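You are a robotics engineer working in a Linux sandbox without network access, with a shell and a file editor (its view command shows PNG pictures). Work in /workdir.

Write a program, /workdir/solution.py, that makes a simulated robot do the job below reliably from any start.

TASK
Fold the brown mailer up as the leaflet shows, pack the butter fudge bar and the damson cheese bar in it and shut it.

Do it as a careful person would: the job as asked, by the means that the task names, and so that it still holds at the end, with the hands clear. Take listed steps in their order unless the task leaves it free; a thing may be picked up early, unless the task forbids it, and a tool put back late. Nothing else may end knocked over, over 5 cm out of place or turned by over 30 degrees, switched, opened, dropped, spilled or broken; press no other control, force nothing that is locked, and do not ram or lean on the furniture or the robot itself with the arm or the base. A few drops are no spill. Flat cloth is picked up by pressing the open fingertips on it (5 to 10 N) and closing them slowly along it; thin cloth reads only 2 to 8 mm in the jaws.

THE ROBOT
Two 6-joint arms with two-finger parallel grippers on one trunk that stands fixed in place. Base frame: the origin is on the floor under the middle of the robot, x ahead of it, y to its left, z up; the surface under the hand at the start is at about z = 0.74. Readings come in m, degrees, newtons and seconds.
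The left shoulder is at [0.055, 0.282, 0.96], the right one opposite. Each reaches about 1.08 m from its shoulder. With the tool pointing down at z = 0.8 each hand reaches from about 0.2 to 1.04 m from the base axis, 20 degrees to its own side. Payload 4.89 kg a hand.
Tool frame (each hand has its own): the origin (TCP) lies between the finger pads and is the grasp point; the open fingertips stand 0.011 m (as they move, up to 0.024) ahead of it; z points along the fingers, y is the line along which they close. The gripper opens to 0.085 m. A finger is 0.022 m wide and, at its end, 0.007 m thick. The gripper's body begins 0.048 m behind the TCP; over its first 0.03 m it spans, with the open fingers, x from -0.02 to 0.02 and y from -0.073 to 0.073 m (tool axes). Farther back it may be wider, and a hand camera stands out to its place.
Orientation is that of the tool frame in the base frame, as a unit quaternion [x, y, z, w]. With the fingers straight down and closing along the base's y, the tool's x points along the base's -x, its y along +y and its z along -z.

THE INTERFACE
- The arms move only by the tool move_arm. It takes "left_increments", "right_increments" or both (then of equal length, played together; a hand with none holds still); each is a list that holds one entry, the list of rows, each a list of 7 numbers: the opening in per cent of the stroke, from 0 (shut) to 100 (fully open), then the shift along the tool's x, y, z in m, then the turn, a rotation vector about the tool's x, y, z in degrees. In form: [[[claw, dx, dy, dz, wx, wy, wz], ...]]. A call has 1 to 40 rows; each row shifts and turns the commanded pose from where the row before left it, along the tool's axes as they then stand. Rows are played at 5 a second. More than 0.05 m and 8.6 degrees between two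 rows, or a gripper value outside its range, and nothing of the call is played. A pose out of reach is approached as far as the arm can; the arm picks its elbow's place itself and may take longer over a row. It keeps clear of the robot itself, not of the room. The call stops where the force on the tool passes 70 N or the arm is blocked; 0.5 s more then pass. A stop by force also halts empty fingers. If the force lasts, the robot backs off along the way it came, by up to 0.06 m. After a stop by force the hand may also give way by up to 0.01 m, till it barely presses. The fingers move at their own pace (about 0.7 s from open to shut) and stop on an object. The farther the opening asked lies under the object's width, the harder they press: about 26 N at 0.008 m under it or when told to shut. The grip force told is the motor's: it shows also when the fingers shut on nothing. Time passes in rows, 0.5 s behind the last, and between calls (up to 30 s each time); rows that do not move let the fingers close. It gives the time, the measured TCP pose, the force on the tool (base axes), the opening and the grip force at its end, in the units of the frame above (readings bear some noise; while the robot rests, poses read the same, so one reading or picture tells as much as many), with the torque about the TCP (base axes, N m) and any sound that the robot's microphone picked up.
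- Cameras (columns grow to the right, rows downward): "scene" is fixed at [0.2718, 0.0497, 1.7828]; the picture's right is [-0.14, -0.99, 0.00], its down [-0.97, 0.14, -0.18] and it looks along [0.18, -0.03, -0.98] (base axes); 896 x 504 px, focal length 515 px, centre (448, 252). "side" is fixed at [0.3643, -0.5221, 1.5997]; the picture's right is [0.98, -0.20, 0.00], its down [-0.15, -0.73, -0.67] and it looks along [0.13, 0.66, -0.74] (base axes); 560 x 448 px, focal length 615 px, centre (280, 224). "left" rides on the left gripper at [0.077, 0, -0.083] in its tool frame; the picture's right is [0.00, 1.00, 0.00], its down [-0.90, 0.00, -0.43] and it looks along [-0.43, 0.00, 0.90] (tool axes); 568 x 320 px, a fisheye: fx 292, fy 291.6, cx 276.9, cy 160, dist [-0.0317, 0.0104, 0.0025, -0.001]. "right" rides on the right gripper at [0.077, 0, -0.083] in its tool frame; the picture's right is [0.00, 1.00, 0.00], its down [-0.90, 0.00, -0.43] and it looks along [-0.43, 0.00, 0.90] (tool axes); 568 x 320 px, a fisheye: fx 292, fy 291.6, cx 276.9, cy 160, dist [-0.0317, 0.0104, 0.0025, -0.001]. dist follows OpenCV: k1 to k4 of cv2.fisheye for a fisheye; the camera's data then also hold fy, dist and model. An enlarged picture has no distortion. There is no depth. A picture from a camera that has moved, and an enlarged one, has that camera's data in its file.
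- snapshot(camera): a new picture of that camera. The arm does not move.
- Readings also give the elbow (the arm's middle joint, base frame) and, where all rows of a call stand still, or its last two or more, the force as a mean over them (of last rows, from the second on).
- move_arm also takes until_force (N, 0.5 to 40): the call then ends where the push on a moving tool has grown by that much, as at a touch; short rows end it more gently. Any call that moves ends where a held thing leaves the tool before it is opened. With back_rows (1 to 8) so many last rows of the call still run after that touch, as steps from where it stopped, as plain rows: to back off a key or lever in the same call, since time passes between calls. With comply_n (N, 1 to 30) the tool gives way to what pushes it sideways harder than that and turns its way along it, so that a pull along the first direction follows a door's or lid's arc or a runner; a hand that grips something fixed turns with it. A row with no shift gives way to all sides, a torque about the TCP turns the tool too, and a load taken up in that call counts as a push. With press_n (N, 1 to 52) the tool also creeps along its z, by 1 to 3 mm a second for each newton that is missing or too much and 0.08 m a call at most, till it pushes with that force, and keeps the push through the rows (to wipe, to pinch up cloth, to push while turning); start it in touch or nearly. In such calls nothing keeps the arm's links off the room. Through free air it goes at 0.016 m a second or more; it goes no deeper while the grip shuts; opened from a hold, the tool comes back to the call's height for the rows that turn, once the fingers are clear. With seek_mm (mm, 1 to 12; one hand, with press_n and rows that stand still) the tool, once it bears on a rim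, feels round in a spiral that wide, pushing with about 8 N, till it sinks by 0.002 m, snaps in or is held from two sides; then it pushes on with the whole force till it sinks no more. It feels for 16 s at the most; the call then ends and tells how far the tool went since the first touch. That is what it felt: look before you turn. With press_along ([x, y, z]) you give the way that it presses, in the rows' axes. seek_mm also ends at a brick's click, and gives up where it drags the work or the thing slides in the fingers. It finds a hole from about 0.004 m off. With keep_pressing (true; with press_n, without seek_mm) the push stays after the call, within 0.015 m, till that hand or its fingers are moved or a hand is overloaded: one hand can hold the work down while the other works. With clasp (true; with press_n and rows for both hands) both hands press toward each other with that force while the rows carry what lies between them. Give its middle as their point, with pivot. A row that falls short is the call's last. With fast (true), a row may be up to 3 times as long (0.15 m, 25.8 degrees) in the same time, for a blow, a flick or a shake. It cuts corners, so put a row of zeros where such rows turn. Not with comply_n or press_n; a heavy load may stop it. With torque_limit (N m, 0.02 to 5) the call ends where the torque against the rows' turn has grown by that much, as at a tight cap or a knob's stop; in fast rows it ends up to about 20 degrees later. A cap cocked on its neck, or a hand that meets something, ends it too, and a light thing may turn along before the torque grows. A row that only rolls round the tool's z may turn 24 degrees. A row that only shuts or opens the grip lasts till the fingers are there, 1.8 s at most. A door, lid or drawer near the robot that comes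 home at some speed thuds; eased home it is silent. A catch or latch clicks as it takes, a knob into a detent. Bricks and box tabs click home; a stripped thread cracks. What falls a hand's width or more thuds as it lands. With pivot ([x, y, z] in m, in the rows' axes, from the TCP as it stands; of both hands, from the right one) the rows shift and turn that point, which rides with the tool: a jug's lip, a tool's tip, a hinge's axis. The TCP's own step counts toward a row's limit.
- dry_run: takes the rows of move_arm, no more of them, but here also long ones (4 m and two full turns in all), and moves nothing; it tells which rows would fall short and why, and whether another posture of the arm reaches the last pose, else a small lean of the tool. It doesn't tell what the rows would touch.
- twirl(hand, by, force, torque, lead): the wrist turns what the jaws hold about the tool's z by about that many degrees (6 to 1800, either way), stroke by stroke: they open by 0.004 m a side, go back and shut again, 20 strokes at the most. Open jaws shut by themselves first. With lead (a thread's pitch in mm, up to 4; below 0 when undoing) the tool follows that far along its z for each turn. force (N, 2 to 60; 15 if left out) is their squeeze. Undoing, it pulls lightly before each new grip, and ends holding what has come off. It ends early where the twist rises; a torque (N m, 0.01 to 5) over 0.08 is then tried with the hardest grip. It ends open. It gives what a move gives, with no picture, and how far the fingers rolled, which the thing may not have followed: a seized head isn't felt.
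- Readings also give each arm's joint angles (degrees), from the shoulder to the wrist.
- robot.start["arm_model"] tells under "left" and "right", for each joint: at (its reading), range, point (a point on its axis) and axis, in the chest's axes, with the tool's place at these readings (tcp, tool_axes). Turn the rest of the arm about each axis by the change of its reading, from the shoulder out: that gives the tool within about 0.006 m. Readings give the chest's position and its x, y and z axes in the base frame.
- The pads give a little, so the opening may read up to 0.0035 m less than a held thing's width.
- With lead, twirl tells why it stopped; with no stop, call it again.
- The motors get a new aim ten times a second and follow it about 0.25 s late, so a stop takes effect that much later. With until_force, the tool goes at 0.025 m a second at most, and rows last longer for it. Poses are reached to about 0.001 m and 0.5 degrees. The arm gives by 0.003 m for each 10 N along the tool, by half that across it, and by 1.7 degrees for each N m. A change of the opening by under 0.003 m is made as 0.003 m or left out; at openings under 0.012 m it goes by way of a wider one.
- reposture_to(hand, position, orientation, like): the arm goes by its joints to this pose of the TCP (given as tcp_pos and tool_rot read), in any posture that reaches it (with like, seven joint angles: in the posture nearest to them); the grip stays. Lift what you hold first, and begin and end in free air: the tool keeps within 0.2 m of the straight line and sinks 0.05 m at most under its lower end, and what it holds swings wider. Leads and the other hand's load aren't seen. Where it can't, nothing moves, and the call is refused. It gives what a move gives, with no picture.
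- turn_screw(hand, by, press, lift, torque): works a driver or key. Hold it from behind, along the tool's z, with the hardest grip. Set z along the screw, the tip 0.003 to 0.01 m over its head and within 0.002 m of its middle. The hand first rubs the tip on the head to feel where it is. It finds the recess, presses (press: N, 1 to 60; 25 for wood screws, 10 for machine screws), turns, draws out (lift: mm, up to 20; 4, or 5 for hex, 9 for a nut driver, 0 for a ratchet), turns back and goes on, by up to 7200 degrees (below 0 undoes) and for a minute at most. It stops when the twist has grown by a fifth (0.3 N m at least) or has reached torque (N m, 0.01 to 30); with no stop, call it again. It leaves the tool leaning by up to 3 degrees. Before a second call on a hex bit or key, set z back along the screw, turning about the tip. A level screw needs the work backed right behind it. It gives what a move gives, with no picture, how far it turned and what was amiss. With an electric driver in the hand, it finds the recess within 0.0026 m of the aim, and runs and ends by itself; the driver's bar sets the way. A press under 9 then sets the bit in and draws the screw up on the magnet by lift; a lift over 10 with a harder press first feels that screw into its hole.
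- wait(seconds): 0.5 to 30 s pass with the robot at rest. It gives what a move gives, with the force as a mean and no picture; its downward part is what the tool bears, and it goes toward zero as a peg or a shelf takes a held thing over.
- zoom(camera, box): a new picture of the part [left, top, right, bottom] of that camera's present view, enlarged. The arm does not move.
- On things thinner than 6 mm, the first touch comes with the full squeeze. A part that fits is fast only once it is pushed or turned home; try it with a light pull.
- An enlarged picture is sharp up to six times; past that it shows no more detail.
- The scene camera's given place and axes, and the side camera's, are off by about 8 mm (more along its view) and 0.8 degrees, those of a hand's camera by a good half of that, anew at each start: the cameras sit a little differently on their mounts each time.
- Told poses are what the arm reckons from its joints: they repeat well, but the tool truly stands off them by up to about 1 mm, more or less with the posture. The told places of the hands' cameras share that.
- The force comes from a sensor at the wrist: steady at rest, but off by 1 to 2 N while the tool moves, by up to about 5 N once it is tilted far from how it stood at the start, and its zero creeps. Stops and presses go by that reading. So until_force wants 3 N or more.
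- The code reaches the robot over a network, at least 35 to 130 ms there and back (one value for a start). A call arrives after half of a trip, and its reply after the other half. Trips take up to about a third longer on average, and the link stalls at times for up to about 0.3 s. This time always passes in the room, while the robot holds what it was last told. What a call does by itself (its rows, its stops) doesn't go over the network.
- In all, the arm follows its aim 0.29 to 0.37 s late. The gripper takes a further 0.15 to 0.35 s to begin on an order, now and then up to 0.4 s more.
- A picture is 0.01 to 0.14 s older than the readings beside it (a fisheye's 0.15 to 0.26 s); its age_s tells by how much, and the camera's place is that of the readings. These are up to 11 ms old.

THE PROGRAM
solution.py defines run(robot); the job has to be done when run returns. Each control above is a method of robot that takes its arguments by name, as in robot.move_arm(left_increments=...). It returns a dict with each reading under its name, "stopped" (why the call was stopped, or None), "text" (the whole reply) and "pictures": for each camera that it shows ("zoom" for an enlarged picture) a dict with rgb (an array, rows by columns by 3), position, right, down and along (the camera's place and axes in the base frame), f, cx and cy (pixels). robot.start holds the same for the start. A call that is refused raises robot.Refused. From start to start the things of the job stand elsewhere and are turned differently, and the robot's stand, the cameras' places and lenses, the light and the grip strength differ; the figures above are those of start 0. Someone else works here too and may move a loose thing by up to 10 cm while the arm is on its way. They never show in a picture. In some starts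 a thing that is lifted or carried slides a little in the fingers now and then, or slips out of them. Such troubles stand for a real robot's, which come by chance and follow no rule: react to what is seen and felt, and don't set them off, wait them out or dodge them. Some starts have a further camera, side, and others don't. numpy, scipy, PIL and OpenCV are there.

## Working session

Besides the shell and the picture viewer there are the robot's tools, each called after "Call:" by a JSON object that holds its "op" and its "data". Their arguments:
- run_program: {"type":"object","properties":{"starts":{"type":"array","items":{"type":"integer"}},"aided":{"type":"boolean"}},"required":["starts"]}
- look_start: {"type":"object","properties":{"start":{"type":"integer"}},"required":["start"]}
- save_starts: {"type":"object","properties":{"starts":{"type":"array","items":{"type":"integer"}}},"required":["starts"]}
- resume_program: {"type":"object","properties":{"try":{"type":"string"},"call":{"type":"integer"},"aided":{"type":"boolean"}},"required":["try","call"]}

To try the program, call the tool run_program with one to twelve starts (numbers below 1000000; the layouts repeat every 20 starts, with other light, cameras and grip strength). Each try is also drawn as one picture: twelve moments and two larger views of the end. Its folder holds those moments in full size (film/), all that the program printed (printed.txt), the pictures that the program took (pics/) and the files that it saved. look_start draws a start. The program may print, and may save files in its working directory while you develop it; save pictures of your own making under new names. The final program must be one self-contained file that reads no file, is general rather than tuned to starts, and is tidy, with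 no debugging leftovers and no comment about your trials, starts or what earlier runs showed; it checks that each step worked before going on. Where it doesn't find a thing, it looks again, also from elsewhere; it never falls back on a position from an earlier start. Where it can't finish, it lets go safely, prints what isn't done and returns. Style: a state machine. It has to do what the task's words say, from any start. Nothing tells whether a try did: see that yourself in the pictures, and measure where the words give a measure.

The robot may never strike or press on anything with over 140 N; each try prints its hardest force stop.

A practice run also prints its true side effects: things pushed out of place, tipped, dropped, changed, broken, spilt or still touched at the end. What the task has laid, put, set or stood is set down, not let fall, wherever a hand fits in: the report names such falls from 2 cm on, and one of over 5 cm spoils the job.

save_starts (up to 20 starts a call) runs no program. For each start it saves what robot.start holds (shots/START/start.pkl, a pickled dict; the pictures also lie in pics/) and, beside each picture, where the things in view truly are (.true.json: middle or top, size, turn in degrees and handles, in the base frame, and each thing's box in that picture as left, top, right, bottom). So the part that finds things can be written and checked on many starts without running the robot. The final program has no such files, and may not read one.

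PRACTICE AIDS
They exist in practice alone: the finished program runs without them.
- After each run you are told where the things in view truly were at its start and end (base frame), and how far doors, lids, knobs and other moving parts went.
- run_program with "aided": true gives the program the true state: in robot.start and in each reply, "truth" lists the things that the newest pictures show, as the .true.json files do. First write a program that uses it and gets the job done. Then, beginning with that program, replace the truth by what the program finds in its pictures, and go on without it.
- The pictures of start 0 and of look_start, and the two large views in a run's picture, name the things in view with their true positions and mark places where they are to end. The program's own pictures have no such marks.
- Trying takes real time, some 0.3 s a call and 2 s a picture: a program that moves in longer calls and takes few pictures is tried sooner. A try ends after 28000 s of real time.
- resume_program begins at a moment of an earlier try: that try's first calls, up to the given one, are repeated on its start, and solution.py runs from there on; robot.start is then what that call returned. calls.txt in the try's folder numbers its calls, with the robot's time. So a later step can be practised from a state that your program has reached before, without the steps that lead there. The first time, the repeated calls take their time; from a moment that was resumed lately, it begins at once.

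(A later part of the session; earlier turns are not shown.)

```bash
        flap.hinge, flap.floor = edge - length, floor - 0.3
        radius = flap.pad_at(rig.aim[hand])[0] - flap.hinge
        rig.press(hand, [flap.pad(radius, a) for a in sweep(0, 24, 4)[1:]], inward, push + idle)
        self.go(hand, [flap.pad(radius, a) for a in sweep(28, top, 5)])
        flap.floor = max(flap.floor, 0.5)
        self.go(hand, [flap.pad(length + 3, top * 0.9), flap.pad(length + 10, top * 0.6, 11),
                       flap.pad(length + 10, 12, 15), flap.pad(length + 2, 3, 15)])

    def raise_front(self):
        angle = self.gauge(self.prepare(RIGHT, ON_BACK), "front", 0) if self.attempt else 0
        if angle < 35:
            self.prepare(RIGHT, ON_BACK)
            wall = Flap(self.box, (0, -1), 59, 30)
            self.go(RIGHT, [self.box.pose((170, -130, 130), wall.rot(7), PRY_GAP)])
            self.springy.add("front")
            self.pry(RIGHT, wall, 67, angle)
            self.go(RIGHT, [wall.behind(wall.point(67, a), a, 15, np.interp(a, [65, 95], [8, 15])) for a in sweep(10, 100, 6)])
            self.go(RIGHT, [wall.pad(r, a, 15) for r, a in ((54, 80), (60, 60), (74, 42), (90, 36), (110, 50))]
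                    + [self.box.pose((170, -120, 150), wall.rot(7), PRY_GAP)], 35.0)
            self.angles["front"] = 48
            if self.gauge(self.locate(), "front", 48) < 30:
                raise Failed("the front wall did not come up")

    def raise_back(self):
        """Take the tuck flap as a handle and swing the lid and the back wall up by it."""
        if self.attempt and self.gauge(self.locate(), "back", 0) > 40:
            return
        views = self.prepare(RIGHT, ON_LID)
        angle = self.gauge(views, "tuck", 0) if self.attempt else 0
        wall, tuck = Flap(self.box, (0, 1), 59, 25), Flap(self.box, (0, 1), 241, 25)
        self.go(RIGHT, [self.box.pose((170, 250, 140), tuck.rot(7), PRY_GAP)])
        self.springy.add("tuck")
        self.pry(RIGHT, tuck, 62, angle)
        wall.floor, wall.hinge = tuck.floor, tuck.hinge - 182

        def pinched(swing, gap=0.0, depth=38.0):
            stand = np.interp(swing, [30, 90], [68, 90])
            return self.box.pose(wall.point(182, swing) + depth * wall.direction(stand), wall.rot(90 - stand), gap)

        self.go(RIGHT, [tuck.behind(tuck.point(62, a), a, np.interp(a, [45, 68], [15, 22]), 8) for a in sweep(10, 68, 6)]
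                + [tuck.pad(48, 68, 22), tuck.pad(40, 68, 22)])
        half_shut = pinched(0, 20)
        half_shut = half_shut._replace(pos=half_shut.pos - self.box.axes @ tuck.normal(68) * 8.5)
        self.go(RIGHT, [half_shut] * 4 + [pinched(0)] * 6)
        if not 1.2 < self.opening(RIGHT) < 7:
            raise Failed("the fingers missed the tuck flap")
        self.let_go()
        self.take_hold(LEFT, ON_SIDE)
        self.springy.add("back")
        self.go(RIGHT, [pinched(a) for a in sweep(0, 132, 4)[1:]])
        upright = lambda swing, gap=0.0, depth=38.0: self.box.pose(wall.point(182, swing) + UP * depth, wall.rot(0), gap)
        self.go(RIGHT, [upright(a) for a in sweep(132, 70, 6)] + [upright(70, 40)] * 5 + [upright(70, 40, 83)]
                + [self.box.pose((230, 100, 265), wall.rot(0), 40)], 35.0)
        self.angles.update(back=58, tuck=2)
        if self.gauge(self.locate(), "back", 58) < 40:
            raise Failed("the back wall did not come up")

    def overbend(self, wall):
        """Press a wall down into the box so far that it springs back to about upright."""
        peak = 159 + 3 * min(self.attempt, 1)
        at = lambda angle: wall.face(47 / -cos(angle), angle)
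        self.go(RIGHT, [at(a) for a in sweep(137, peak, 3)] + [at(peak)] * 2)
        for _ in range(3):
            short = self.rig.measured(RIGHT).pos - at(peak).pos
            if short[2] < 1.5 or self.rig.force(RIGHT)[2] > 42:
                break
            self.go(RIGHT, [self.rig.shifted(RIGHT, -np.clip(short, -5, 5))] * 3)

    def set_back(self):
        self.prepare(RIGHT, ON_SIDE)
        wall, lean = Flap(self.box, (0, 1), 59, 25), min(self.angles["back"], 80) - 14
        start = wall.face(226, lean, 15)
        self.go(RIGHT, [self.box.pose((230, 200, 260), wall.rot(0)), start._replace(pos=start.pos + self.box.axes @ (150, 15, 50)),
                        start._replace(pos=start.pos + self.box.axes @ (0, 15, 30)), start])
        self.go(RIGHT, [wall.face(222, a, 15) for a in sweep(lean + 4, 100, 4)])
        self.go(RIGHT, [wall.face(r, a, 12) for r, a in zip(np.linspace(215, 140, 8), np.linspace(105, 131, 8))]
                + [wall.face(r, 132, tilt) for r, tilt in ((110, 10), (85, 5), (60, 0))], 15.0)
        self.overbend(wall)
        self.go(RIGHT, [wall.face(*spot) for spot in ((60, 135, 0), (90, 130, 10), (140, 122, 15), (190, 108, 15),
                                                      (220, 95, 15), (225, 80, 15), (245, 68, 15))]
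                + [self.box.pose((60, 150, 290), wall.rot(0)), self.box.pose((230, 100, 280), wall.rot(0))], 35.0)
        self.angles.update({"back": 87, ("ear", LEFT, BACK): -26, ("ear", RIGHT, BACK): -26})
        if self.gauge(self.locate(), "back", 87) < 76:
            raise Failed("the back wall does not stay up")

    def set_front(self):
        self.prepare(RIGHT, ON_SIDE)
        wall, box = Flap(self.box, (0, -1), 59, 25), self.box
        self.go(RIGHT, [box.pose((230, -140, 190), wall.rot(0)), box.pose((25, -150, 110), wall.rot(0)),
                        box.pose((25, -150, 16), wall.rot(10))])
        self.go(RIGHT, [box.pose(wall.point(66, a) + wall.out * 13 - UP * 18, wall.rot(np.interp(a, [30, 90], [10, 0])))
                        for a in sweep(30, 90, 10)]
                + [wall.face(np.interp(a, [110, 135], [44, 52]), a) for a in sweep(98, 130, 8)], 35.0)
        self.overbend(wall)
        self.go(RIGHT, [wall.face(np.interp(a, [110, 150], [42, 50]), a) for a in sweep(150, 70, 8)]
                + [box.pose((40, -115, 100), wall.rot(0)), box.pose((170, -110, 150), wall.rot(0))], 35.0)
        self.angles.update({"front": 88, ("ear", LEFT, FRONT): -34, ("ear", RIGHT, FRONT): -34})
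        if self.gauge(self.locate(), "front", 88) < 76:
            raise Failed("the front wall does not stay up")

    def fold_ear(self, side, end):
        """Sweep an ear in, low down so that its wall stays up, and far enough that it springs back to square."""
        def at(angle):
            if end == BACK:
                radius, rot = 44, forward(side * np.interp(angle, [50, 150], [50, 0]), np.interp(angle, [30, 120], [0, -24]))
            else:
                radius, rot = 40, forward(side * np.interp(angle, [125, 160], [32, 18]), np.interp(angle, [110, 150], [0, 8]))
            along = np.array([side * cos(angle), -end * sin(angle), 0])
            normal = np.array([side * sin(angle), end * cos(angle), 0])
            hinge = np.array([side * 90, end * 59, np.interp(angle, [50, 130], [13, 11])])
            return against(self.box, hinge + along * radius + normal * 1.5, normal, rot)

        start = self.box.pose((side * 128, end * 135, 13), self.box.axes.T @ at(0).rot)
        self.go(side, [self.box.pose((side * 240, end * 110, 160), forward(side * 30)), withdrawn(start, 120), withdrawn(start, 30)])
        self.go(side, [start] + [at(a) for a in sweep(0, 160, 10)] + [at(160)] * 2, 12.0)
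        self.go(side, [at(a) for a in sweep(160, 60, 12)] + [withdrawn(at(60), 110)], 20.0)
        self.angles["ear", side, end] = 83

    def fold_ears(self, side):
        self.prepare(side, ON_SIDE)
        for end in (BACK, FRONT):
            if self.angles["ear", side, end] < 50:
                self.fold_ear(side, end)
        self.go(side, [self.box.pose((side * 230, -20, 170), forward(side * 20))])
        views = self.locate()
        self.gauge(views, "back", 85, 50)
        self.gauge(views, "front", 85, 50)
        if min([self.gauge(views, ("ear", side, end), 83, -40) for end in (BACK, FRONT)]) < 50:
            raise Failed("an ear still stands out")

    def square_walls(self):
        """Nudge the front and back walls upright where they lean out too far for the side walls to close."""
        views, box = self.prepare(LEFT, ON_SIDE), self.box
        front, back = Flap(box, (0, -1), 59, -25, LEFT), Flap(box, (0, 1), 59, -25, LEFT)
        rot, past = front.rot(0), 14 * self.attempt
        if self.gauge(views, "front", 85, 30) < 83:
            self.go(LEFT, [box.pose((-200, -130, 130), rot), box.pose((-25, -125, 100), rot), front.face(50, 45)])
            self.go(LEFT, [front.face(45, a) for a in (*sweep(55, 92 + past, 6), 92 + past, *sweep(90 + past, 70, 5))], 10.0)
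            self.go(LEFT, [box.pose((-25, -115, 100), rot), box.pose((-220, -100, 200), rot)])
        if self.gauge(views, "back", 85, 30) < 83:
            self.go(LEFT, [box.pose((-230, 190, 215), rot), back.face(222, 56, 10)])
            self.go(LEFT, [back.face(222, a, 10) for a in (*sweep(60, 98 + past, 4), *sweep(96 + past, 74, 4))]
                    + [back.face(265, 72, 10), box.pose((-230, 100, 280), rot)], 35.0)
        views = self.locate()
        if min(self.gauge(views, "front", 88, 30), self.gauge(views, "back", 88, 30)) < 78:
            raise Failed("the front or back wall leans out")

    def set_side(self, side, outer, top, inner):
        self.angles.update({("outer", side): outer, ("top", side): top, ("inner", side): inner})

    def raise_side(self, side):
        """Lift a side panel by its free end and swing it up to the ears."""
        views = self.prepare(side, ON_BASE)
        if self.attempt and self.gauge(views, ("outer", side), 0) > 25:
            return
        angle = self.gauge(views, ("inner", side), 0) if self.attempt else 0
        outer, inner = Flap(self.box, (side, 0), 93.2), Flap(self.box, (side, 0), 165)
        self.springy.add(("inner", side))
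        self.pry(side, inner, 67.5, angle, 12.0, 52.0)
        outer.floor, outer.hinge = inner.floor, inner.hinge - 71.8

        def at(swing):
            stand = swing + np.interp(swing, [0, 88], [42, 55])
            return inner.behind(outer.point(71.8, swing) + 67.5 * outer.direction(stand), stand,
                                np.interp(swing, [30, 80], [15, 22]), np.interp(swing, [10, 50], [8, 16]))

        self.springy.add(("outer", side))
        self.go(side, [inner.behind(inner.point(67.5, a), a, 15, 8) for a in sweep(10, 42, 6)]
                + [at(a) for a in sweep(0, 86, 4)[1:]])
        self.go(side, [outer.pad(118, a, 20) for a in sweep(96, 56, 8)]
                + [outer.pad(r, a, 15) for r, a in ((130, 42), (155, 32), (175, 40), (230, 48))], 35.0)
        self.set_side(side, 46, 2, 19)
        if self.gauge(self.locate(), ("outer", side), 46) < 25:
            raise Failed("the side wall did not come up")

    def lock_side(self, side):
        """Roll the inner wall over the ears; a pad pushes it outward while the palm presses its tabs home."""
        self.prepare(side, ON_BASE)
        rig, out = self.rig, self.box.axes @ (side, 0, 0)

        def pad(u, z, gap, v=-6.0, lean=0.0):
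            return self.box.pose((side * u, v, z), forward(0, -lean), gap, (0, side * gap / 2, 0))

        if self.angles["inner", side] < 50:
            self.go(side, [pad(255, 170, 62), pad(255, 125, 62), pad(250, 50, 62)]
                    + [pad(106 + 114 * cos(a), 114 * sin(a), 62) for a in sweep(26, 106, 8)], 35.0)
            self.go(side, [pad(90 - 46 * cos(a), 70 + 46 * sin(a), 62) for a in sweep(60, 0, 10)] + [pad(44, 60, 60)])
        else:
            self.go(side, [pad(130, 170, STROKE), pad(80, 130, STROKE), pad(75, 100, STROKE), pad(62, 88, STROKE)])
            self.go(side, [pad(58, 50, STROKE), pad(30, 48, 78), pad(30, 48, 68), pad(40, 48, 58)], 8.0)
        self.set_side(side, 52, 38, 74)
        self.go(side, [pad(*spot) for spot in ((46, 50, 54), (50, 42, 46), (55, 35, 41), (61, 29, 35), (67, 27, 29),
                                               (74, 27, 24), (79, 27, 20), (83, 27, 20), (83, 30, 20))])
        clicks = rig.clicks
        for push in (15, 20, 12):
            self.go(side, [pad(83, 30, 20, 18, 32), pad(84, 24, 20, 18, 32)])
            rig.press(side, [rig.shifted(side, out * 4)] * 5, out, push - 3)
            rig.press(side, [rig.shifted(side, -UP * depth) for depth in sweep(2, 25, 2)], out, push)
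            if rig.clicks >= clicks + 2:
                self.set_side(side, 89.6, 86, 94)
                break
        self.go(side, [pad(83, 26, 20, 18, 32), pad(81, 40, 26, 14, 32), pad(81, 100, 26, 0, 32), pad(110, 140, 26, -10, 10)], 35.0)
        if self.gauge(self.locate(), ("outer", side), self.angles["outer", side], 30, 92) < 80:
            self.set_side(side, 52, 38, 74)
            raise Failed("the tabs did not click into their slots")
        self.set_side(side, 89.6, 86, 94)
        self.springy -= {("outer", side), ("inner", side)}
        self.angles.update({("ear", side, end): 90 for end in (FRONT, BACK)}, front=88, back=89)
        if self.angles.get(("outer", -side), 0) > 80:
            self.springy = {"lid"}

    # Packing

    def pack(self, bar):
        """Lay a bar in the box, its length from front to back; the first is then slid aside for the second."""
        hand = self.hand_for(bar)
        self.prepare(hand, ON_WALL)
        gap, u = bar.width - 4.5, -15 if bar is FUDGE else 17
        self.pick(hand, bar)

        def at(u, v, z, gap=gap):
            return self.box.pose((u, v, z), forward(0, -15), gap)

        beside = at(hand * 215, 0, 22)
        self.go(hand, [beside] * 3, 25.0)
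        held = Frame(*self.box.world((hand * 215, 0, 0))[:2], self.box.yaw + 90, TABLE + 15)
        seen = self.holds(hand, bar) and fit([self.eyes.snap(NAME[hand])], bar.shape, held, {}, reaches=(40, 20, 10, 4))
        self.bars[bar] = Frame(*held.origin[:2], held.yaw)
        if not seen:
            self.release(hand, bar, 22)
            raise Failed(f"the {bar.name} slipped")
        v = 4 - self.box.local(seen.origin)[1]
        self.go(hand, [at(hand * 190, v - 10, 100), at(hand * 60, v - 5, 100), at(u, v, 92)], 30.0)
        if not self.holds(hand, bar):
            raise Failed(f"the {bar.name} slipped")
        if self.go(hand, [at(u, v, 20)], 5.0, until_force=4):
            self.go(hand, [at(u, v, 100), at(hand * 190, v - 10, 100), beside], 30.0)
            self.release(hand, bar, 22)
            raise Failed(f"the {bar.name} met something on its way down")
        self.release(hand, bar, 16)
        self.go(hand, [at(u, v, 40, bar.width + 7), at(u, v, 100, bar.width + 7)])
        if bar is FUDGE:
            self.go(hand, [at(10, 4, 100, 0)] * 4 + [at(26, 4, 40, 0), at(26, 4, 11, 0)], 35.0)
            self.go(hand, [at(-12, 4, 11, 0)] * 2 + [at(-5, 4, 11, 0), at(0, 4, 40, 0)], 10.0)
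        self.go(hand, [at(0, -10, 120, self.rig.aim[hand].gap), at(hand * 170, -40, 160, self.rig.aim[hand].gap)])

    # Shutting

    def fold_tuck(self):
        """Pinch the tuck flap from the side and turn it forward."""
        self.prepare(RIGHT, ON_WALL)

        def at(angle, gap):
            swing = turn([angle, 0, 0])
            return self.box.pose(LID_HINGE + (0, 1, LID_LENGTH) + swing @ (45, 0, 28), swing @ sideways(RIGHT), gap)

        self.go(RIGHT, [self.box.pose((260, 0, 240), forward(30), 50), withdrawn(at(0, 50), 130), withdrawn(at(0, 50), 50)])
        self.go(RIGHT, [at(0, 50)] + [at(0, 0)] * 7, 15.0)
        if not 1.2 < self.opening(RIGHT) < 7:
            raise Failed("the fingers missed the tuck flap")
        self.go(RIGHT, [at(a, 0) for a in (*sweep(0, 102, 6), *sweep(102, 62, 8))])
        self.go(RIGHT, [at(62, 30)] * 5 + [withdrawn(at(62, 30), 50), withdrawn(at(55, 50), 130),
                                           self.box.pose((260, -20, 230), forward(30), 50)], 35.0)
        self.angles["tuck"] = 52
        if self.gauge(self.locate(), "tuck", 52) < 30:
            raise Failed("the tuck flap does not stay folded")

    def fold_wing(self, side):
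        """Sweep a wing round with one finger, then pinch it to the lid, so that it springs back to square."""
        self.prepare(side, ON_WALL)
        rot = sideways(side)
        front = np.sign(-rot[1, 1])

        def swept(angle):
            along, normal = np.array([side * cos(angle), -sin(angle), 0]), np.array([side * sin(angle), cos(angle), 0])
            corners = np.array([(x * sign, front * y, z) for x, y, z in ((11, -3, 0), (11, 3.5, 0), (7.5, 10, -6))
                                for sign in (1, -1)])
            spot = np.array([side * 82, 60, 117]) + along * 46 + normal * (1.5 + np.max(-corners @ rot.T @ normal))
            return self.box.pose(spot, rot, 50, (0, front * 28, 0))

        def pinch(gap, u=40.0):
            return self.box.pose((side * u, 62.5 - gap / 2, 117), rot, gap)

        self.go(side, [self.box.pose((side * 260, 0, 210), forward(side * 30), 50),
                       self.box.pose((side * 220, 60, 170), rot, 50), withdrawn(swept(-20), 60), swept(-20)])
        self.go(side, [swept(a) for a in sweep(-20, 125, 8)], 12.0)
        self.go(side, [pinch(gap) for gap in sweep(46, 13.5, 4)] + [pinch(13.5)] * 5)
        self.go(side, [pinch(gap) for gap in sweep(18, 82, 6)] + [pinch(82)] * 3
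                + [pinch(82, 60), pinch(82, 105), withdrawn(pinch(82, 105), 90)], 15.0)
        self.go(side, [self.box.pose((side * 250, -10, 200), forward(side * 30), 82)])
        self.angles["wing", side] = 91
        if self.gauge(self.locate(), ("wing", side), 91, 0, 110) < 70:
            raise Failed("a wing of the lid still stands out")

    def shut_lid(self):
        """One finger brings the lid down while the other keeps the tuck flap bent in till it is past the front wall."""
        self.prepare(LEFT, ON_WALL)
        gap = 56.0

        def at(v, z):
            return self.box.pose((0, v, z), outward(LEFT, 10), gap)

        def astride(lid, tuck=112.0):
            slope, tangent = lid + tuck - 90, sin(lid) / cos(lid)
            depth = (gap - 1.5 / cos(lid) - 1.5 / max(sin(slope), 0.4)) / (tangent + cos(slope) / sin(slope))
            corner = LID_HINGE + LID_LENGTH * np.array([0, -sin(lid), cos(lid)])
            return at(corner[1] + depth * tangent + 1.5 / cos(lid) - gap / 2, corner[2] - depth)

        def on_lid(lid):
            return at(-20 - gap / 2, LID_HINGE[2] + (1.5 + 80 * cos(lid)) / sin(lid))

        if self.angles.get("lid", 0) < 70:
            self.go(LEFT, [self.box.pose((-200, 30, 265), outward(LEFT, 10), gap), at(40, 265), at(40, 240)])
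            self.go(LEFT, [at(39, 190), astride(0, 110)], 8.0)
            if self.go(LEFT, [astride(a) for a in sweep(0, 66, 3)], until_force=18):
                raise Failed("the lid met something on its way down")
        else:
            self.go(LEFT, [at(-20 - gap / 2, 170)])
        self.angles.update(lid=80, tuck=90)
        if self.go(LEFT, [on_lid(a) for a in (70, *sweep(73, 88, 3))], 8.0, until_force=22):
            raise Failed("the lid met something on its way down")
        self.rig.touch(LEFT, -UP * (self.box.local(self.rig.tip(LEFT))[2] - WALL_TOP + 0.5), 12)
        self.go(LEFT, [at(-20 - gap / 2, 80), at(-20 - gap / 2, 150)], 20.0)
        self.angles["lid"] = 90
        self.let_go()
        if self.gauge(self.locate(), "lid", 90, 0, 92) < 84:
            raise Failed("the lid does not stay shut")


# ---------------------------------------------------------------- the state machine

State = collections.namedtuple("State", "aim action arguments then")
STATES = {
    "survey": State("find the mailer and the bars", Job.survey, (), "lay out"),
    "lay out": State("lay the blank out", Job.lay_out, (), "raise front"),
    "raise front": State("raise the front wall", Job.raise_front, (), "raise back"),
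    "raise back": State("raise the back wall", Job.raise_back, (), "set back"),
    "set back": State("crease the back wall", Job.set_back, (), "set front"),
    "set front": State("crease the front wall", Job.set_front, (), "right ears"),
    "right ears": State("fold the right ears in", Job.fold_ears, (RIGHT,), "left ears"),
    "left ears": State("fold the left ears in", Job.fold_ears, (LEFT,), "square"),
    "square": State("square the walls", Job.square_walls, (), "raise left"),
    "raise left": State("raise the left wall", Job.raise_side, (LEFT,), "lock left"),
    "lock left": State("lock the left wall", Job.lock_side, (LEFT,), "raise right"),
    "raise right": State("raise the right wall", Job.raise_side, (RIGHT,), "lock right"),
    "lock right": State("lock the right wall", Job.lock_side, (RIGHT,), "pack fudge"),
    "pack fudge": State("pack the butter fudge bar", Job.pack, (FUDGE,), "pack damson"),
    "pack damson": State("pack the damson cheese bar", Job.pack, (DAMSON,), "fold tuck"),
    "fold tuck": State("fold the tuck flap", Job.fold_tuck, (), "right wing"),
    "right wing": State("fold the lid's right wing", Job.fold_wing, (RIGHT,), "left wing"),
    "left wing": State("fold the lid's left wing", Job.fold_wing, (LEFT,), "shut"),
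    "shut": State("shut the lid", Job.shut_lid, (), None),
}
ATTEMPTS = 4


def left_to_do(name):
    return [STATES[name].aim] + left_to_do(STATES[name].then) if name else []


def run(robot):
    job, name = Job(robot), "survey"
    while name:
        state = STATES[name]
        try:
            state.action(job, *state.arguments)
            name, job.attempt = state.then, 0
        except (Failed, robot.Refused) as trouble:
            print(f"Could not {state.aim}: {trouble}.")
            job.attempt += 1
            with contextlib.suppress(Failed, robot.Refused):
                job.back_off()
            if job.attempt == ATTEMPTS:
                print("Not done: " + "; ".join(left_to_do(name)) + ".")
                return
    print("The mailer is folded, packed and shut.")
E
sed -i 's/^import collections$/import collections\nimport contextlib/' dev/core.py
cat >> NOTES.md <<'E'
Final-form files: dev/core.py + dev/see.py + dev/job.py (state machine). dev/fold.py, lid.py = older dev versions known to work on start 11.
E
cat dev/core.py dev/see.py dev/job.py | python3 -c "import sys; compile(sys.stdin.read(),'s','exec'); print('ok')"
```

```text
ok
```

```bash
cd /workdir && ls && ls dev && wc -l dev/core.py dev/see.py dev/job.py dev/dbg.py && cat mk.sh && cat dev/core.py
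```

```text
dev
l.sh
last.sh
mk.sh
pics
runs
shots
solution.py
start0
col.py
core.py
dbg.py
e1.py
e2.py
e3.py
e4.py
e5.py
e6.py
e7.py
e8.py
e9.py
fold.py
fold_old.py
job.py
lay.py
lib0.py
lib1.py
lid.py
loc.py
rect.py
rect2.py
see.py
sim.py
t1.py
t2.py
t3.py
tr.py
v1.py
v2.py
vdbg.py
  168 dev/core.py
  320 dev/see.py
  780 dev/job.py
   45 dev/dbg.py
 1313 total
#!/bin/sh
cd /workdir/dev && cat core.py dbg.py "$@" > ../solution.py
import collections
import contextlib
import re

import cv2
import numpy as np
from scipy import ndimage, optimize
from scipy.spatial.transform import Rotation

# Lengths are in millimetres, angles in degrees and forces in newtons.
TABLE = 740.0
STROKE = 85.0
STIFFNESS = 2.5
LEFT, RIGHT = -1, 1
NAME = {LEFT: "left", RIGHT: "right"}
UP = np.array([0.0, 0.0, 1.0])

Pose = collections.namedtuple("Pose", "pos rot gap")


class Failed(Exception):
    """A step did not do what it should."""


def sin(angle):
    return np.sin(np.radians(angle))


def cos(angle):
    return np.cos(np.radians(angle))


def wrap(angle):
    return (angle + 180.0) % 360.0 - 180.0


def norm(vector):
    return float(np.linalg.norm(vector))


def turn(rotvec):
    return cv2.Rodrigues(np.radians(np.asarray(rotvec, float)))[0]


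def turn_between(a, b):
    return np.degrees(Rotation.from_matrix(a.T @ b).as_rotvec())


def sweep(first, last, step):
    return np.linspace(first, last, int(np.ceil(abs(last - first) / step)) + 1)


def tool(camera, lean=(0, 0)):
    """Fingers down, the camera side facing a heading, the body leaning toward the two level axes."""
    x = np.array([cos(camera), sin(camera), 0.0])
    return turn([-lean[1], lean[0], 0]) @ np.column_stack([x, np.cross(-UP, x), -UP])


def finger_reach(gap):
    """How far the fingertips stand ahead of the TCP at this opening."""
    return 57.2 * np.sqrt(1 - ((gap / 2 - 5.6) / 57.5) ** 2) - 33.5


class Frame:
    """A level frame on the table."""

    def __init__(self, x, y, yaw, z=TABLE):
        self.origin = np.array([x, y, z], float)
        self.yaw = float(yaw)
        self.axes = turn([0, 0, yaw])

    def world(self, point):
        return self.origin + np.asarray(point, float) @ self.axes.T

    def local(self, point):
        return (np.asarray(point, float) - self.origin) @ self.axes

    def pose(self, point, rot, gap=0.0, offset=(0, 0, 0)):
        """The pose that puts the spot at `offset` (tool axes) from between the fingertips on `point`."""
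        rot = self.axes @ rot
        return Pose(self.world(point) - rot @ (np.add(offset, UP * finger_reach(gap))), rot, gap)


class Rig:
    """Turns lists of poses into rows and keeps track of the commanded pose of each hand."""

    def __init__(self, robot):
        self.robot = robot
        self.reply = robot.start
        self.clicks = 0
        self.aim = {hand: self.measured(hand) for hand in NAME}

    def reading(self, hand, name):
        return np.array(self.reply[f"{NAME[hand]}_{name}"], float)

    def measured(self, hand):
        rot = Rotation.from_quat(self.reading(hand, "tool_rot")).as_matrix()
        return Pose(self.reading(hand, "tcp_pos") * 1000, rot, float(self.reading(hand, "opening")) * 1000)

    def tip(self, hand):
        pose = self.measured(hand)
        return pose.pos + pose.rot[:, 2] * finger_reach(pose.gap)

    def force(self, hand):
        return self.reading(hand, "contact_force")

    def shifted(self, hand, shift, gap=None):
        pose = self.aim[hand]
        return Pose(pose.pos + shift, pose.rot, pose.gap if gap is None else gap)

    def rows(self, paths, step):
        """The rows that play the paths leg by leg together, and the leg that each row belongs to."""
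        rows, legs = {hand: [] for hand in paths}, []
        for leg in range(max(map(len, paths.values()))):
            goals = {hand: path[min(leg, len(path) - 1)] for hand, path in paths.items()}
            turns = {hand: turn_between(self.aim[hand].rot, goal.rot) for hand, goal in goals.items()}
            count = max(max(norm(goal.pos - self.aim[hand].pos) / step, norm(turns[hand]) / 8.4, 1)
                        for hand, goal in goals.items())
            count = int(np.ceil(count))
            legs += [leg] * count
            for hand, goal in goals.items():
                rot, spin = self.aim[hand].rot, turns[hand] / count
                shift = (goal.pos - self.aim[hand].pos) / count / 1000
                claw = float(np.clip(goal.gap / STROKE * 100, 0, 100))
                for _ in range(count):
                    rows[hand].append([claw, *(rot.T @ shift).tolist(), *spin.tolist()])
                    rot = rot @ turn(spin)
                self.aim[hand] = goal
        return rows, legs

    def resync(self, pressed):
        """Where a call has changed a commanded pose, reckon it from the measured pose and the force."""
        for hand in NAME:
            now, aim, load = self.measured(hand), self.aim[hand], self.force(hand)
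            twist = 1.2 + 2.5 * norm(self.reading(hand, "ft_torque"))
            if self.reply["stopped"] or norm(turn_between(now.rot, aim.rot)) > twist:
                aim = now._replace(gap=aim.gap)
            loaded = now.pos - load / STIFFNESS
            if norm(loaded - aim.pos) > 2.2 + 0.15 * norm(load) or hand in pressed:
                aim = aim._replace(pos=loaded)
            self.aim[hand] = aim

    def move(self, paths, step=35.0, **options):
        """Play each hand's list of poses. Returns why it stopped, or None."""
        rows, legs = self.rows(paths, step)
        for first in range(0, len(legs), 40):
            calls = {f"{NAME[hand]}_increments": [rows[hand][first:first + 40]] for hand in rows}
            self.reply = self.robot.move_arm(**calls, **options)
            self.clicks += str(self.reply.get("heard", "")).count("click")
            if self.reply["stopped"]:
                break
        self.resync(paths if "press_n" in options else ())
        stop = self.reply["stopped"]
        if stop and "left the tool" in stop:
            # Card that slides off the fingers ends a call; the rest of the path is still wanted.
            row = re.search(r"row (\d+)", stop)
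            leg = legs[min(first + (int(row.group(1)) - 1 if row else 0), len(legs) - 1)]
            return self.move({hand: path[min(leg, len(path) - 1):] for hand, path in paths.items()}, step, **options)
        return stop

    def press(self, hand, path, direction, force, **options):
        """Play the path while the hand pushes along `direction` with this force."""
        along = (self.aim[hand].rot.T @ direction).tolist()
        return self.move({hand: path}, press_n=float(force), press_along=along, **options)

    def touch(self, hand, shift, force=4.0):
        """Creep along `shift` until something is felt."""
        return self.move({hand: [self.shifted(hand, shift)]}, step=3.0, until_force=force)
```

```bash
cd /workdir && cat dev/see.py
```

```text
# ---------------------------------------------------------------- the things of the job

Panel = collections.namedtuple("Panel", "parent out hinge outline")
FRONT, BACK = -1, 1


class Shape:
    """Flat panels on hinges, kept as points along their rims.

    A panel turns up about the line that lies `hinge` from the origin in the direction `out`.
    """

    def __init__(self, panels, thickness, colour):
        self.panels, self.thickness, self.colour = panels, thickness, colour
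        rim, along, owner = [], [], []
        for index, panel in enumerate(panels.values()):
            corners = np.array([(u, v, thickness / 2) for u, v in panel.outline])
            for first, second in zip(corners, np.roll(corners, -1, axis=0)):
                length = norm(second - first)
                for share in np.linspace(0, 1, int(length / 4) + 1, endpoint=False):
                    rim.append(first + share * (second - first))
                    along.append((second - first) / length)
                    owner.append(index)
        self.rim, self.along, self.owner = np.array(rim), np.array(along), np.array(owner)

    def place(self, frame, angles):
        """The rim points in the room, the rim's direction there and the step from there to the upper face."""
        moves = {None: (frame.axes, frame.origin)}
        for name, panel in self.panels.items():
            rot, shift = moves[panel.parent]
            out = np.array([*panel.out, 0.0])
            pivot = out * panel.hinge + UP * self.thickness / 2
            own = turn(np.array([out[1], -out[0], 0.0]) * angles.get(name, 0.0))
            moves[name] = (rot @ own, shift + rot @ (pivot - own @ pivot))
        rots = np.array([moves[name][0] for name in self.panels])[self.owner]
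        shifts = np.array([moves[name][1] for name in self.panels])[self.owner]
        points = np.einsum("nij,nj->ni", rots, self.rim) + shifts
        return points, np.einsum("nij,nj->ni", rots, self.along), rots[:, :, 2] * self.thickness / 2

    def footprint(self, points, size):
        """A picture of the panels, from the pixels of their rim points (one array for each face)."""
        mask = np.zeros(size, np.uint8)
        for index in range(len(self.panels)):
            pixels = np.concatenate([face[self.owner == index] for face in points])
            hull = cv2.convexHull(np.round(np.clip(pixels, -3000, 3000) * 16).astype(np.int32))
            cv2.fillConvexPoly(mask, hull, 1, shift=4)
        return mask


def mirrored(half):
    return half + [(-u, v) for u, v in reversed(half)]


def mailer_shape():
    """The blank: u runs to the right, v toward the lid, from the middle of the base."""
    panels = {
        "base": Panel(None, (0, 1), 0, mirrored([(93, -59), (93, 59)])),
        "front": Panel("base", (0, -1), 59, mirrored([(90.5, -59), (90.5, -126), (11, -126)])),
        "back": Panel("base", (0, 1), 59, mirrored([(90.5, 59), (90.5, 126)])),
        "lid": Panel("back", (0, 1), 126.2, mirrored([(82.7, 126), (82.7, 241)])),
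        "tuck": Panel("lid", (0, 1), 240.8, mirrored([(77.7, 241), (77.7, 280), (75, 291), (66, 300), (55, 303)])),
    }
    ear = [(90, 62.5), (141.5, 62.5), (145, 66), (145, 109), (120, 122.5), (90, 124.5)]
    wing = [(82, 129.5), (91, 131), (101, 135), (112, 142.5), (122, 152), (131, 163.5), (140, 178), (140, 215), (82, 235)]
    inner = [(167, 56.5), (232.5, 53.5), (232.5, 42.5), (235.5, 41.5), (235.5, 20.5), (232.5, 19.5)]
    inner += [(u, -v) for u, v in reversed(inner)]
    for side in NAME:
        for name, parent, hinge, outline in (
                (("ear", side, FRONT), "front", 90, [(u, -v) for u, v in ear]),
                (("ear", side, BACK), "back", 90, ear),
                (("wing", side), "lid", 82, wing),
                (("outer", side), "base", 93.2, [(93, -60.5), (160.3, -60.5), (160.3, 60.5), (93, 60.5)]),
                (("top", side), ("outer", side), 160.3, [(160.3, -57), (167, -57), (167, 57), (160.3, 57)]),
                (("inner", side), ("top", side), 167.1, inner)):
            panels[name] = Panel(parent, (side, 0), hinge, [(side * u, v) for u, v in outline])
    return Shape(panels, 3.0, "card")


def bar_shape(length, width, colour):
    outline = mirrored([(length / 2, -width / 2), (length / 2, width / 2)])
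    return Shape({"bar": Panel(None, (0, 1), 0, outline)}, 20.0, colour)


Bar = collections.namedtuple("Bar", "name width shape")
MAILER = mailer_shape()
FUDGE = Bar("butter fudge bar", 48.0, bar_shape(100, 48, "yellow"))
DAMSON = Bar("damson cheese bar", 46.0, bar_shape(85, 46, "purple"))


# ---------------------------------------------------------------- seeing

CELL = 4.0
TRUNK = 165.0
MAP_CORNER = np.array([100.0, -800.0])
MAP_SIZE = (400, 260)
MAP_CELLS = np.dstack(np.meshgrid(np.arange(MAP_SIZE[1]), np.arange(MAP_SIZE[0]))) * CELL + MAP_CORNER


def cells(points):
    """Column and row in the map of the table; columns run along x, rows along y."""
    return (np.asarray(points)[..., :2] - MAP_CORNER) / CELL


def sample(image, pixels):
    pixels = np.asarray(pixels, np.float32)
    flat = pixels.reshape(pixels.shape[0], -1, 2)
    values = cv2.remap(image.astype(np.float32), flat[..., 0], flat[..., 1], cv2.INTER_LINEAR, borderValue=0)
    return values.reshape(pixels.shape[:-1])


class View:
    """One picture, sorted by colour. `mount` is its camera's error of place and of axes, shared between pictures."""

    def __init__(self, picture, mount, tint=None):
        self.lens, self.mount = picture, mount
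        self.position = np.array(picture["position"], float) * 1000
        self.axes = np.column_stack([picture["right"], picture["down"], picture["along"]])
        rgb = cv2.GaussianBlur(np.asarray(picture["rgb"], np.float32), (0, 0), 0.7) + 4
        self.size = rgb.shape[:2]
        tone = np.log(np.dstack([rgb[..., 0] / rgb[..., 1], rgb[..., 1] / rgb[..., 2], rgb[..., 1]]))
        self.tint = self.table_tint(tone, tint)
        red, yellow, light = np.moveaxis(tone - self.tint, 2, 0)
        self.warmth = rgb[..., 0] - rgb[..., 1] * np.exp(self.tint[0])
        warm = (red > 0.19) & (red < 0.48)
        self.colours = {
            "table": (abs(red) < 0.11) & (abs(yellow) < 0.11) & (light > -1.3),
            "floor": (red > 0.47) & (abs(yellow - 0.02) < 0.13),
            "card": warm & (yellow > 0.02) & (yellow < 0.26) & (light > -1.4),
            "yellow": warm & (yellow > 0.19) & (light > -0.7),
            "purple": (red > 0.35) & (yellow < -0.2),
        }

    @staticmethod
    def table_tint(tone, known):
        """The colour of the green table top in this picture: other colours are told by how they differ from it."""
        tone = tone[::3, ::3].reshape(-1, 3)
        tint = known
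        if tint is None:
            green = tone[(tone[:, 1] - tone[:, 0] > 0.2) & (tone[:, 1] > 0.08) & (tone[:, 0] < 0.12) & (tone[:, 2] > 4)]
            tint = np.median(green, axis=0)
        near = tone[np.abs(tone - tint)[:, :2].max(axis=1) < 0.08]
        return np.median(near, axis=0) if len(near) > 0.05 * len(tone) else tint

    def eye(self):
        return self.position + self.axes @ self.mount[:3]

    def project(self, points):
        x, y, z = np.moveaxis((points - self.eye()) @ self.axes @ turn(self.mount[3:]), -1, 0)
        scale = 1 / np.maximum(z, 1.0)
        if self.lens.get("model") == "fisheye":
            radius = np.hypot(x, y) + 1e-9
            angle = np.arctan2(radius, z)
            bend = sum(k * np.minimum(angle, 1.3) ** (2 * n + 2) for n, k in enumerate(self.lens["dist"]))
            scale = angle * (1 + bend) / radius
        return np.stack([self.lens["cx"] + self.lens["f"] * x * scale,
                         self.lens["cy"] + self.lens.get("fy", self.lens["f"]) * y * scale], axis=-1)

    def from_above(self, colour, height=0.0):
        """Where this colour shows on a map of the level at that height over the table."""
        level = np.dstack([MAP_CELLS, np.full(MAP_SIZE, TABLE + height)])
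        return sample(self.colours[colour], self.project(level))

    def misfit(self, shape, frame, angles):
        """How many pixels show the table or the floor inside the shape's outline, or its colour outside."""
        points, _, half = shape.place(frame, angles)
        mask = shape.footprint([self.project(points + half), self.project(points - half)], self.size) > 0
        ground = self.colours["table"] | self.colours["floor"]
        return np.count_nonzero(mask & ground) + np.count_nonzero(~mask & self.colours[shape.colour])

    def edges(self, shape, frame, angles, usable, reach):
        """Match the shape's outline to the nearest step from its colour to the table's.

        Gives the rim points that were matched, their faces, the pixels found and the directions searched.
        """
        points, along, half = shape.place(frame, angles)
        upper, lower = self.project(points + half), self.project(points - half)
        mask = shape.footprint([upper, lower], self.size)
        across = (self.project(points + along) - self.project(points))[:, ::-1] * (1, -1)
        across /= np.linalg.norm(across, axis=1, keepdims=True) + 1e-9
        index, outward = np.tile(np.arange(len(points)), 2), np.concatenate([across, -across])
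        face = np.where(np.sum((upper - lower)[index] * outward, axis=1) > 0, 1.0, -1.0)
        start = np.where(face[:, None] > 0, upper[index], lower[index])
        steps = np.arange(-reach - 2.5, reach + 3, 0.5)
        line = start[:, None] + steps[:, None] * outward[:, None]
        covered = sample(mask, start[:, None] + np.array([2.0, 4.0, 6.0])[:, None] * outward[:, None]).max(axis=1)
        warmth = sample(self.warmth, line)
        over, beyond = warmth[:, 5:-5] - warmth[:, :-10] / 2, warmth[:, 6:-4] - warmth[:, :-10] / 2
        step = ((over >= 0) & (beyond < 0) & (sample(self.colours[shape.colour], line)[:, :-10] > 0.5)
                & (sample(self.colours["table"], line)[:, 10:] > 0.5))
        offsets = np.where(step, steps[5:-5] + 0.5 * over / np.maximum(over - beyond, 1e-6), np.inf)
        offset = offsets[np.arange(len(index)), np.abs(offsets).argmin(axis=1)]
        keep = np.isfinite(offset) & (covered < 0.5) & usable[index]
        return index[keep], face[keep], start[keep] + offset[keep, None] * outward[keep], outward[keep]


def search(views, shape, angles, yaws, near=None, radius=0.0):
    """Where on the table the shape's outline fits the pictures best, and how well (1 at best)."""
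    height = shape.thickness
    own = np.array([view.from_above(shape.colour, height) for view in views])
    table = np.array([view.from_above("table", height) for view in views])
    evidence = ((own - table).sum(axis=0) / np.maximum((own + table).sum(axis=0), 1)).astype(np.float32)
    centre = np.array([500.0, 0.0]) if near is None else near.origin[:2]
    allowed = (np.linalg.norm(MAP_CELLS - centre, axis=2) < radius) if near is not None else np.ones(MAP_SIZE, bool)
    eye, best = views[0].eye(), (-np.inf, None)
    for yaw in yaws:
        points = shape.place(Frame(*centre, yaw), angles)[0]
        scale = (eye[2] - TABLE - shape.thickness / 2) / np.maximum(eye[2] - points[:, 2:], 100)
        spots = (eye[:2] + (points[:, :2] - eye[:2]) * scale - centre) / CELL
        half = int(min(np.abs(spots).max(), 120)) + 5
        inside = shape.footprint([spots + half], (2 * half + 1,) * 2).astype(np.float32)
        band = cv2.dilate(inside, np.ones((7, 7), np.uint8)) - inside
        score = cv2.filter2D(evidence, -1, 0.7 * inside / inside.sum() - 0.3 * band / band.sum(),
                             borderType=cv2.BORDER_CONSTANT)
        score = np.where(allowed, score, -1)
        row, column = np.unravel_index(score.argmax(), MAP_SIZE)
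        if score[row, column] > best[0]:
            best = (float(score[row, column]), Frame(*MAP_CELLS[row, column], yaw))
    return best[1], best[0]


def fit(views, shape, frame, angles, anchors=None, mounts=(), reaches=(14, 7, 3)):
    """Move the frame till the outline of the anchor panels lies on the edges in the pictures.

    `mounts` lists (mount, spread in mm, spread in degrees) for cameras to be corrected along with it.
    Gives the frame, or None where too few edges agree to fix it.
    """
    usable = np.array([anchors is None or name in anchors for name in shape.panels])[shape.owner]
    values = np.concatenate([frame.origin[:2], [frame.yaw]] + [mount for mount, _, _ in mounts])
    prior = np.concatenate([values[:3], np.zeros(6 * len(mounts))])
    spread = np.concatenate([[50, 50, 20]] + [np.repeat([mm, degrees], 3) for _, mm, degrees in mounts])

    def unpack(values):
        for number, (mount, _, _) in enumerate(mounts):
            mount[:] = values[3 + 6 * number:9 + 6 * number]
        return Frame(*values[:3], frame.origin[2])

    def gaps(values):
        points, _, half = shape.place(unpack(values), angles)
        return np.concatenate([np.sum((view.project(points[index] + face[:, None] * half[index]) - pixel) * outward, axis=1)
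                               for view, (index, face, pixel, outward) in zip(views, matches)])

    def errors(values):
        gap = gaps(values)
        return np.concatenate([0.5 * gap / (1 + (gap * 4 / reach) ** 2) ** 0.35, (values - prior) / spread])

    for reach in reaches:
        matches = [view.edges(shape, unpack(values), angles, usable, reach) for view in views]
        if sum(len(match[0]) for match in matches) < 15:
            return None
        result = optimize.least_squares(errors, values, x_scale=spread, max_nfev=15)
        values = result.x
    doubt = np.sqrt(np.diag(np.linalg.inv(result.jac.T @ result.jac)))
    if doubt.max() > 4 or np.mean(np.abs(gaps(values)) < 1.5) < 0.6:
        return None
    return unpack(values)


class Eyes:
    """Takes pictures and keeps what has been learnt about each camera."""

    def __init__(self, rig):
        self.rig = rig
        self.mounts = {camera: np.zeros(6) for camera in ("scene", "left", "right")}
        self.tints, self.latest = {}, {}

    def view(self, camera, picture):
        view = View(picture, self.mounts[camera], self.tints.get(camera))
        self.tints.setdefault(camera, view.tint)
        return view

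    def snap(self, camera):
        """A picture of how things stand since the last move."""
        reply, view = self.latest.get(camera, (None, None))
        if reply is not self.rig.reply:
            view = self.view(camera, self.rig.robot.snapshot(camera=camera)["pictures"][camera])
            self.latest[camera] = (self.rig.reply, view)
        return view

    def calibrate(self, views, frame):
        """Correct the cameras' mounts on the flat blank, seen from several sides."""
        mounts = [(self.mounts["scene"], 8, 0.6), (self.mounts["left"], 4, 0.35), (self.mounts["right"], 4, 0.35)]
        for mount in self.mounts.values():
            mount[:] = 0
        return fit(views, MAILER, frame, {}, mounts=mounts, reaches=(18, 18, 12, 7, 4, 3))


class Table:
    """The table's near edge and the room on its top."""

    def __init__(self, views, things):
        votes = sum(view.from_above("table") > 0.5 for view in views)
        green = cv2.morphologyEx((votes >= 2).astype(np.uint8), cv2.MORPH_OPEN, np.ones((3, 3), np.uint8))
        labels, count = ndimage.label(green)
        if count == 0:
            raise Failed("the table top is not in view")
        sizes = np.bincount(labels.ravel())
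        spots = np.argwhere((labels > 0) & (sizes[labels] > 300))[:, ::-1]
        top = cv2.fillConvexPoly(np.zeros(MAP_SIZE, np.uint8), cv2.convexHull(spots.astype(np.int32)), 1)
        rows = np.flatnonzero(top.any(axis=1) & (np.abs(MAP_CELLS[:, 0, 1]) < 300))
        self.line = np.polyfit(MAP_CELLS[rows, 0, 1], MAP_CELLS[rows, top[rows].argmax(axis=1), 0] - CELL / 2, 1)
        loose = sum(self.cover(shape, frame, 8) for shape, frame in things) > 0
        depth = MAP_CELLS[..., 0] - self.edge(MAP_CELLS[..., 1])
        taken = ((votes == 0) & ~loose & (depth > 150)).astype(np.uint8)
        taken = (cv2.morphologyEx(taken, cv2.MORPH_OPEN, np.ones((9, 9), np.uint8)) > 0) | (MAP_CELLS[..., 0] < TRUNK)
        self.room = ndimage.distance_transform_edt(~taken) * CELL - CELL / 2
        self.inland = ndimage.distance_transform_edt(top) * CELL

    @staticmethod
    def cover(shape, frame, margin=0.0):
        mask = shape.footprint([cells(shape.place(frame, {})[0])], MAP_SIZE)
        return ndimage.distance_transform_edt(mask == 0) * CELL <= margin

    def edge(self, y):
        return np.polyval(self.line, y)

    def clearance(self, points):
        """The least distance from these points to anything that must not be touched."""
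        return float(sample(self.room, cells(np.atleast_2d(points))).min())
```

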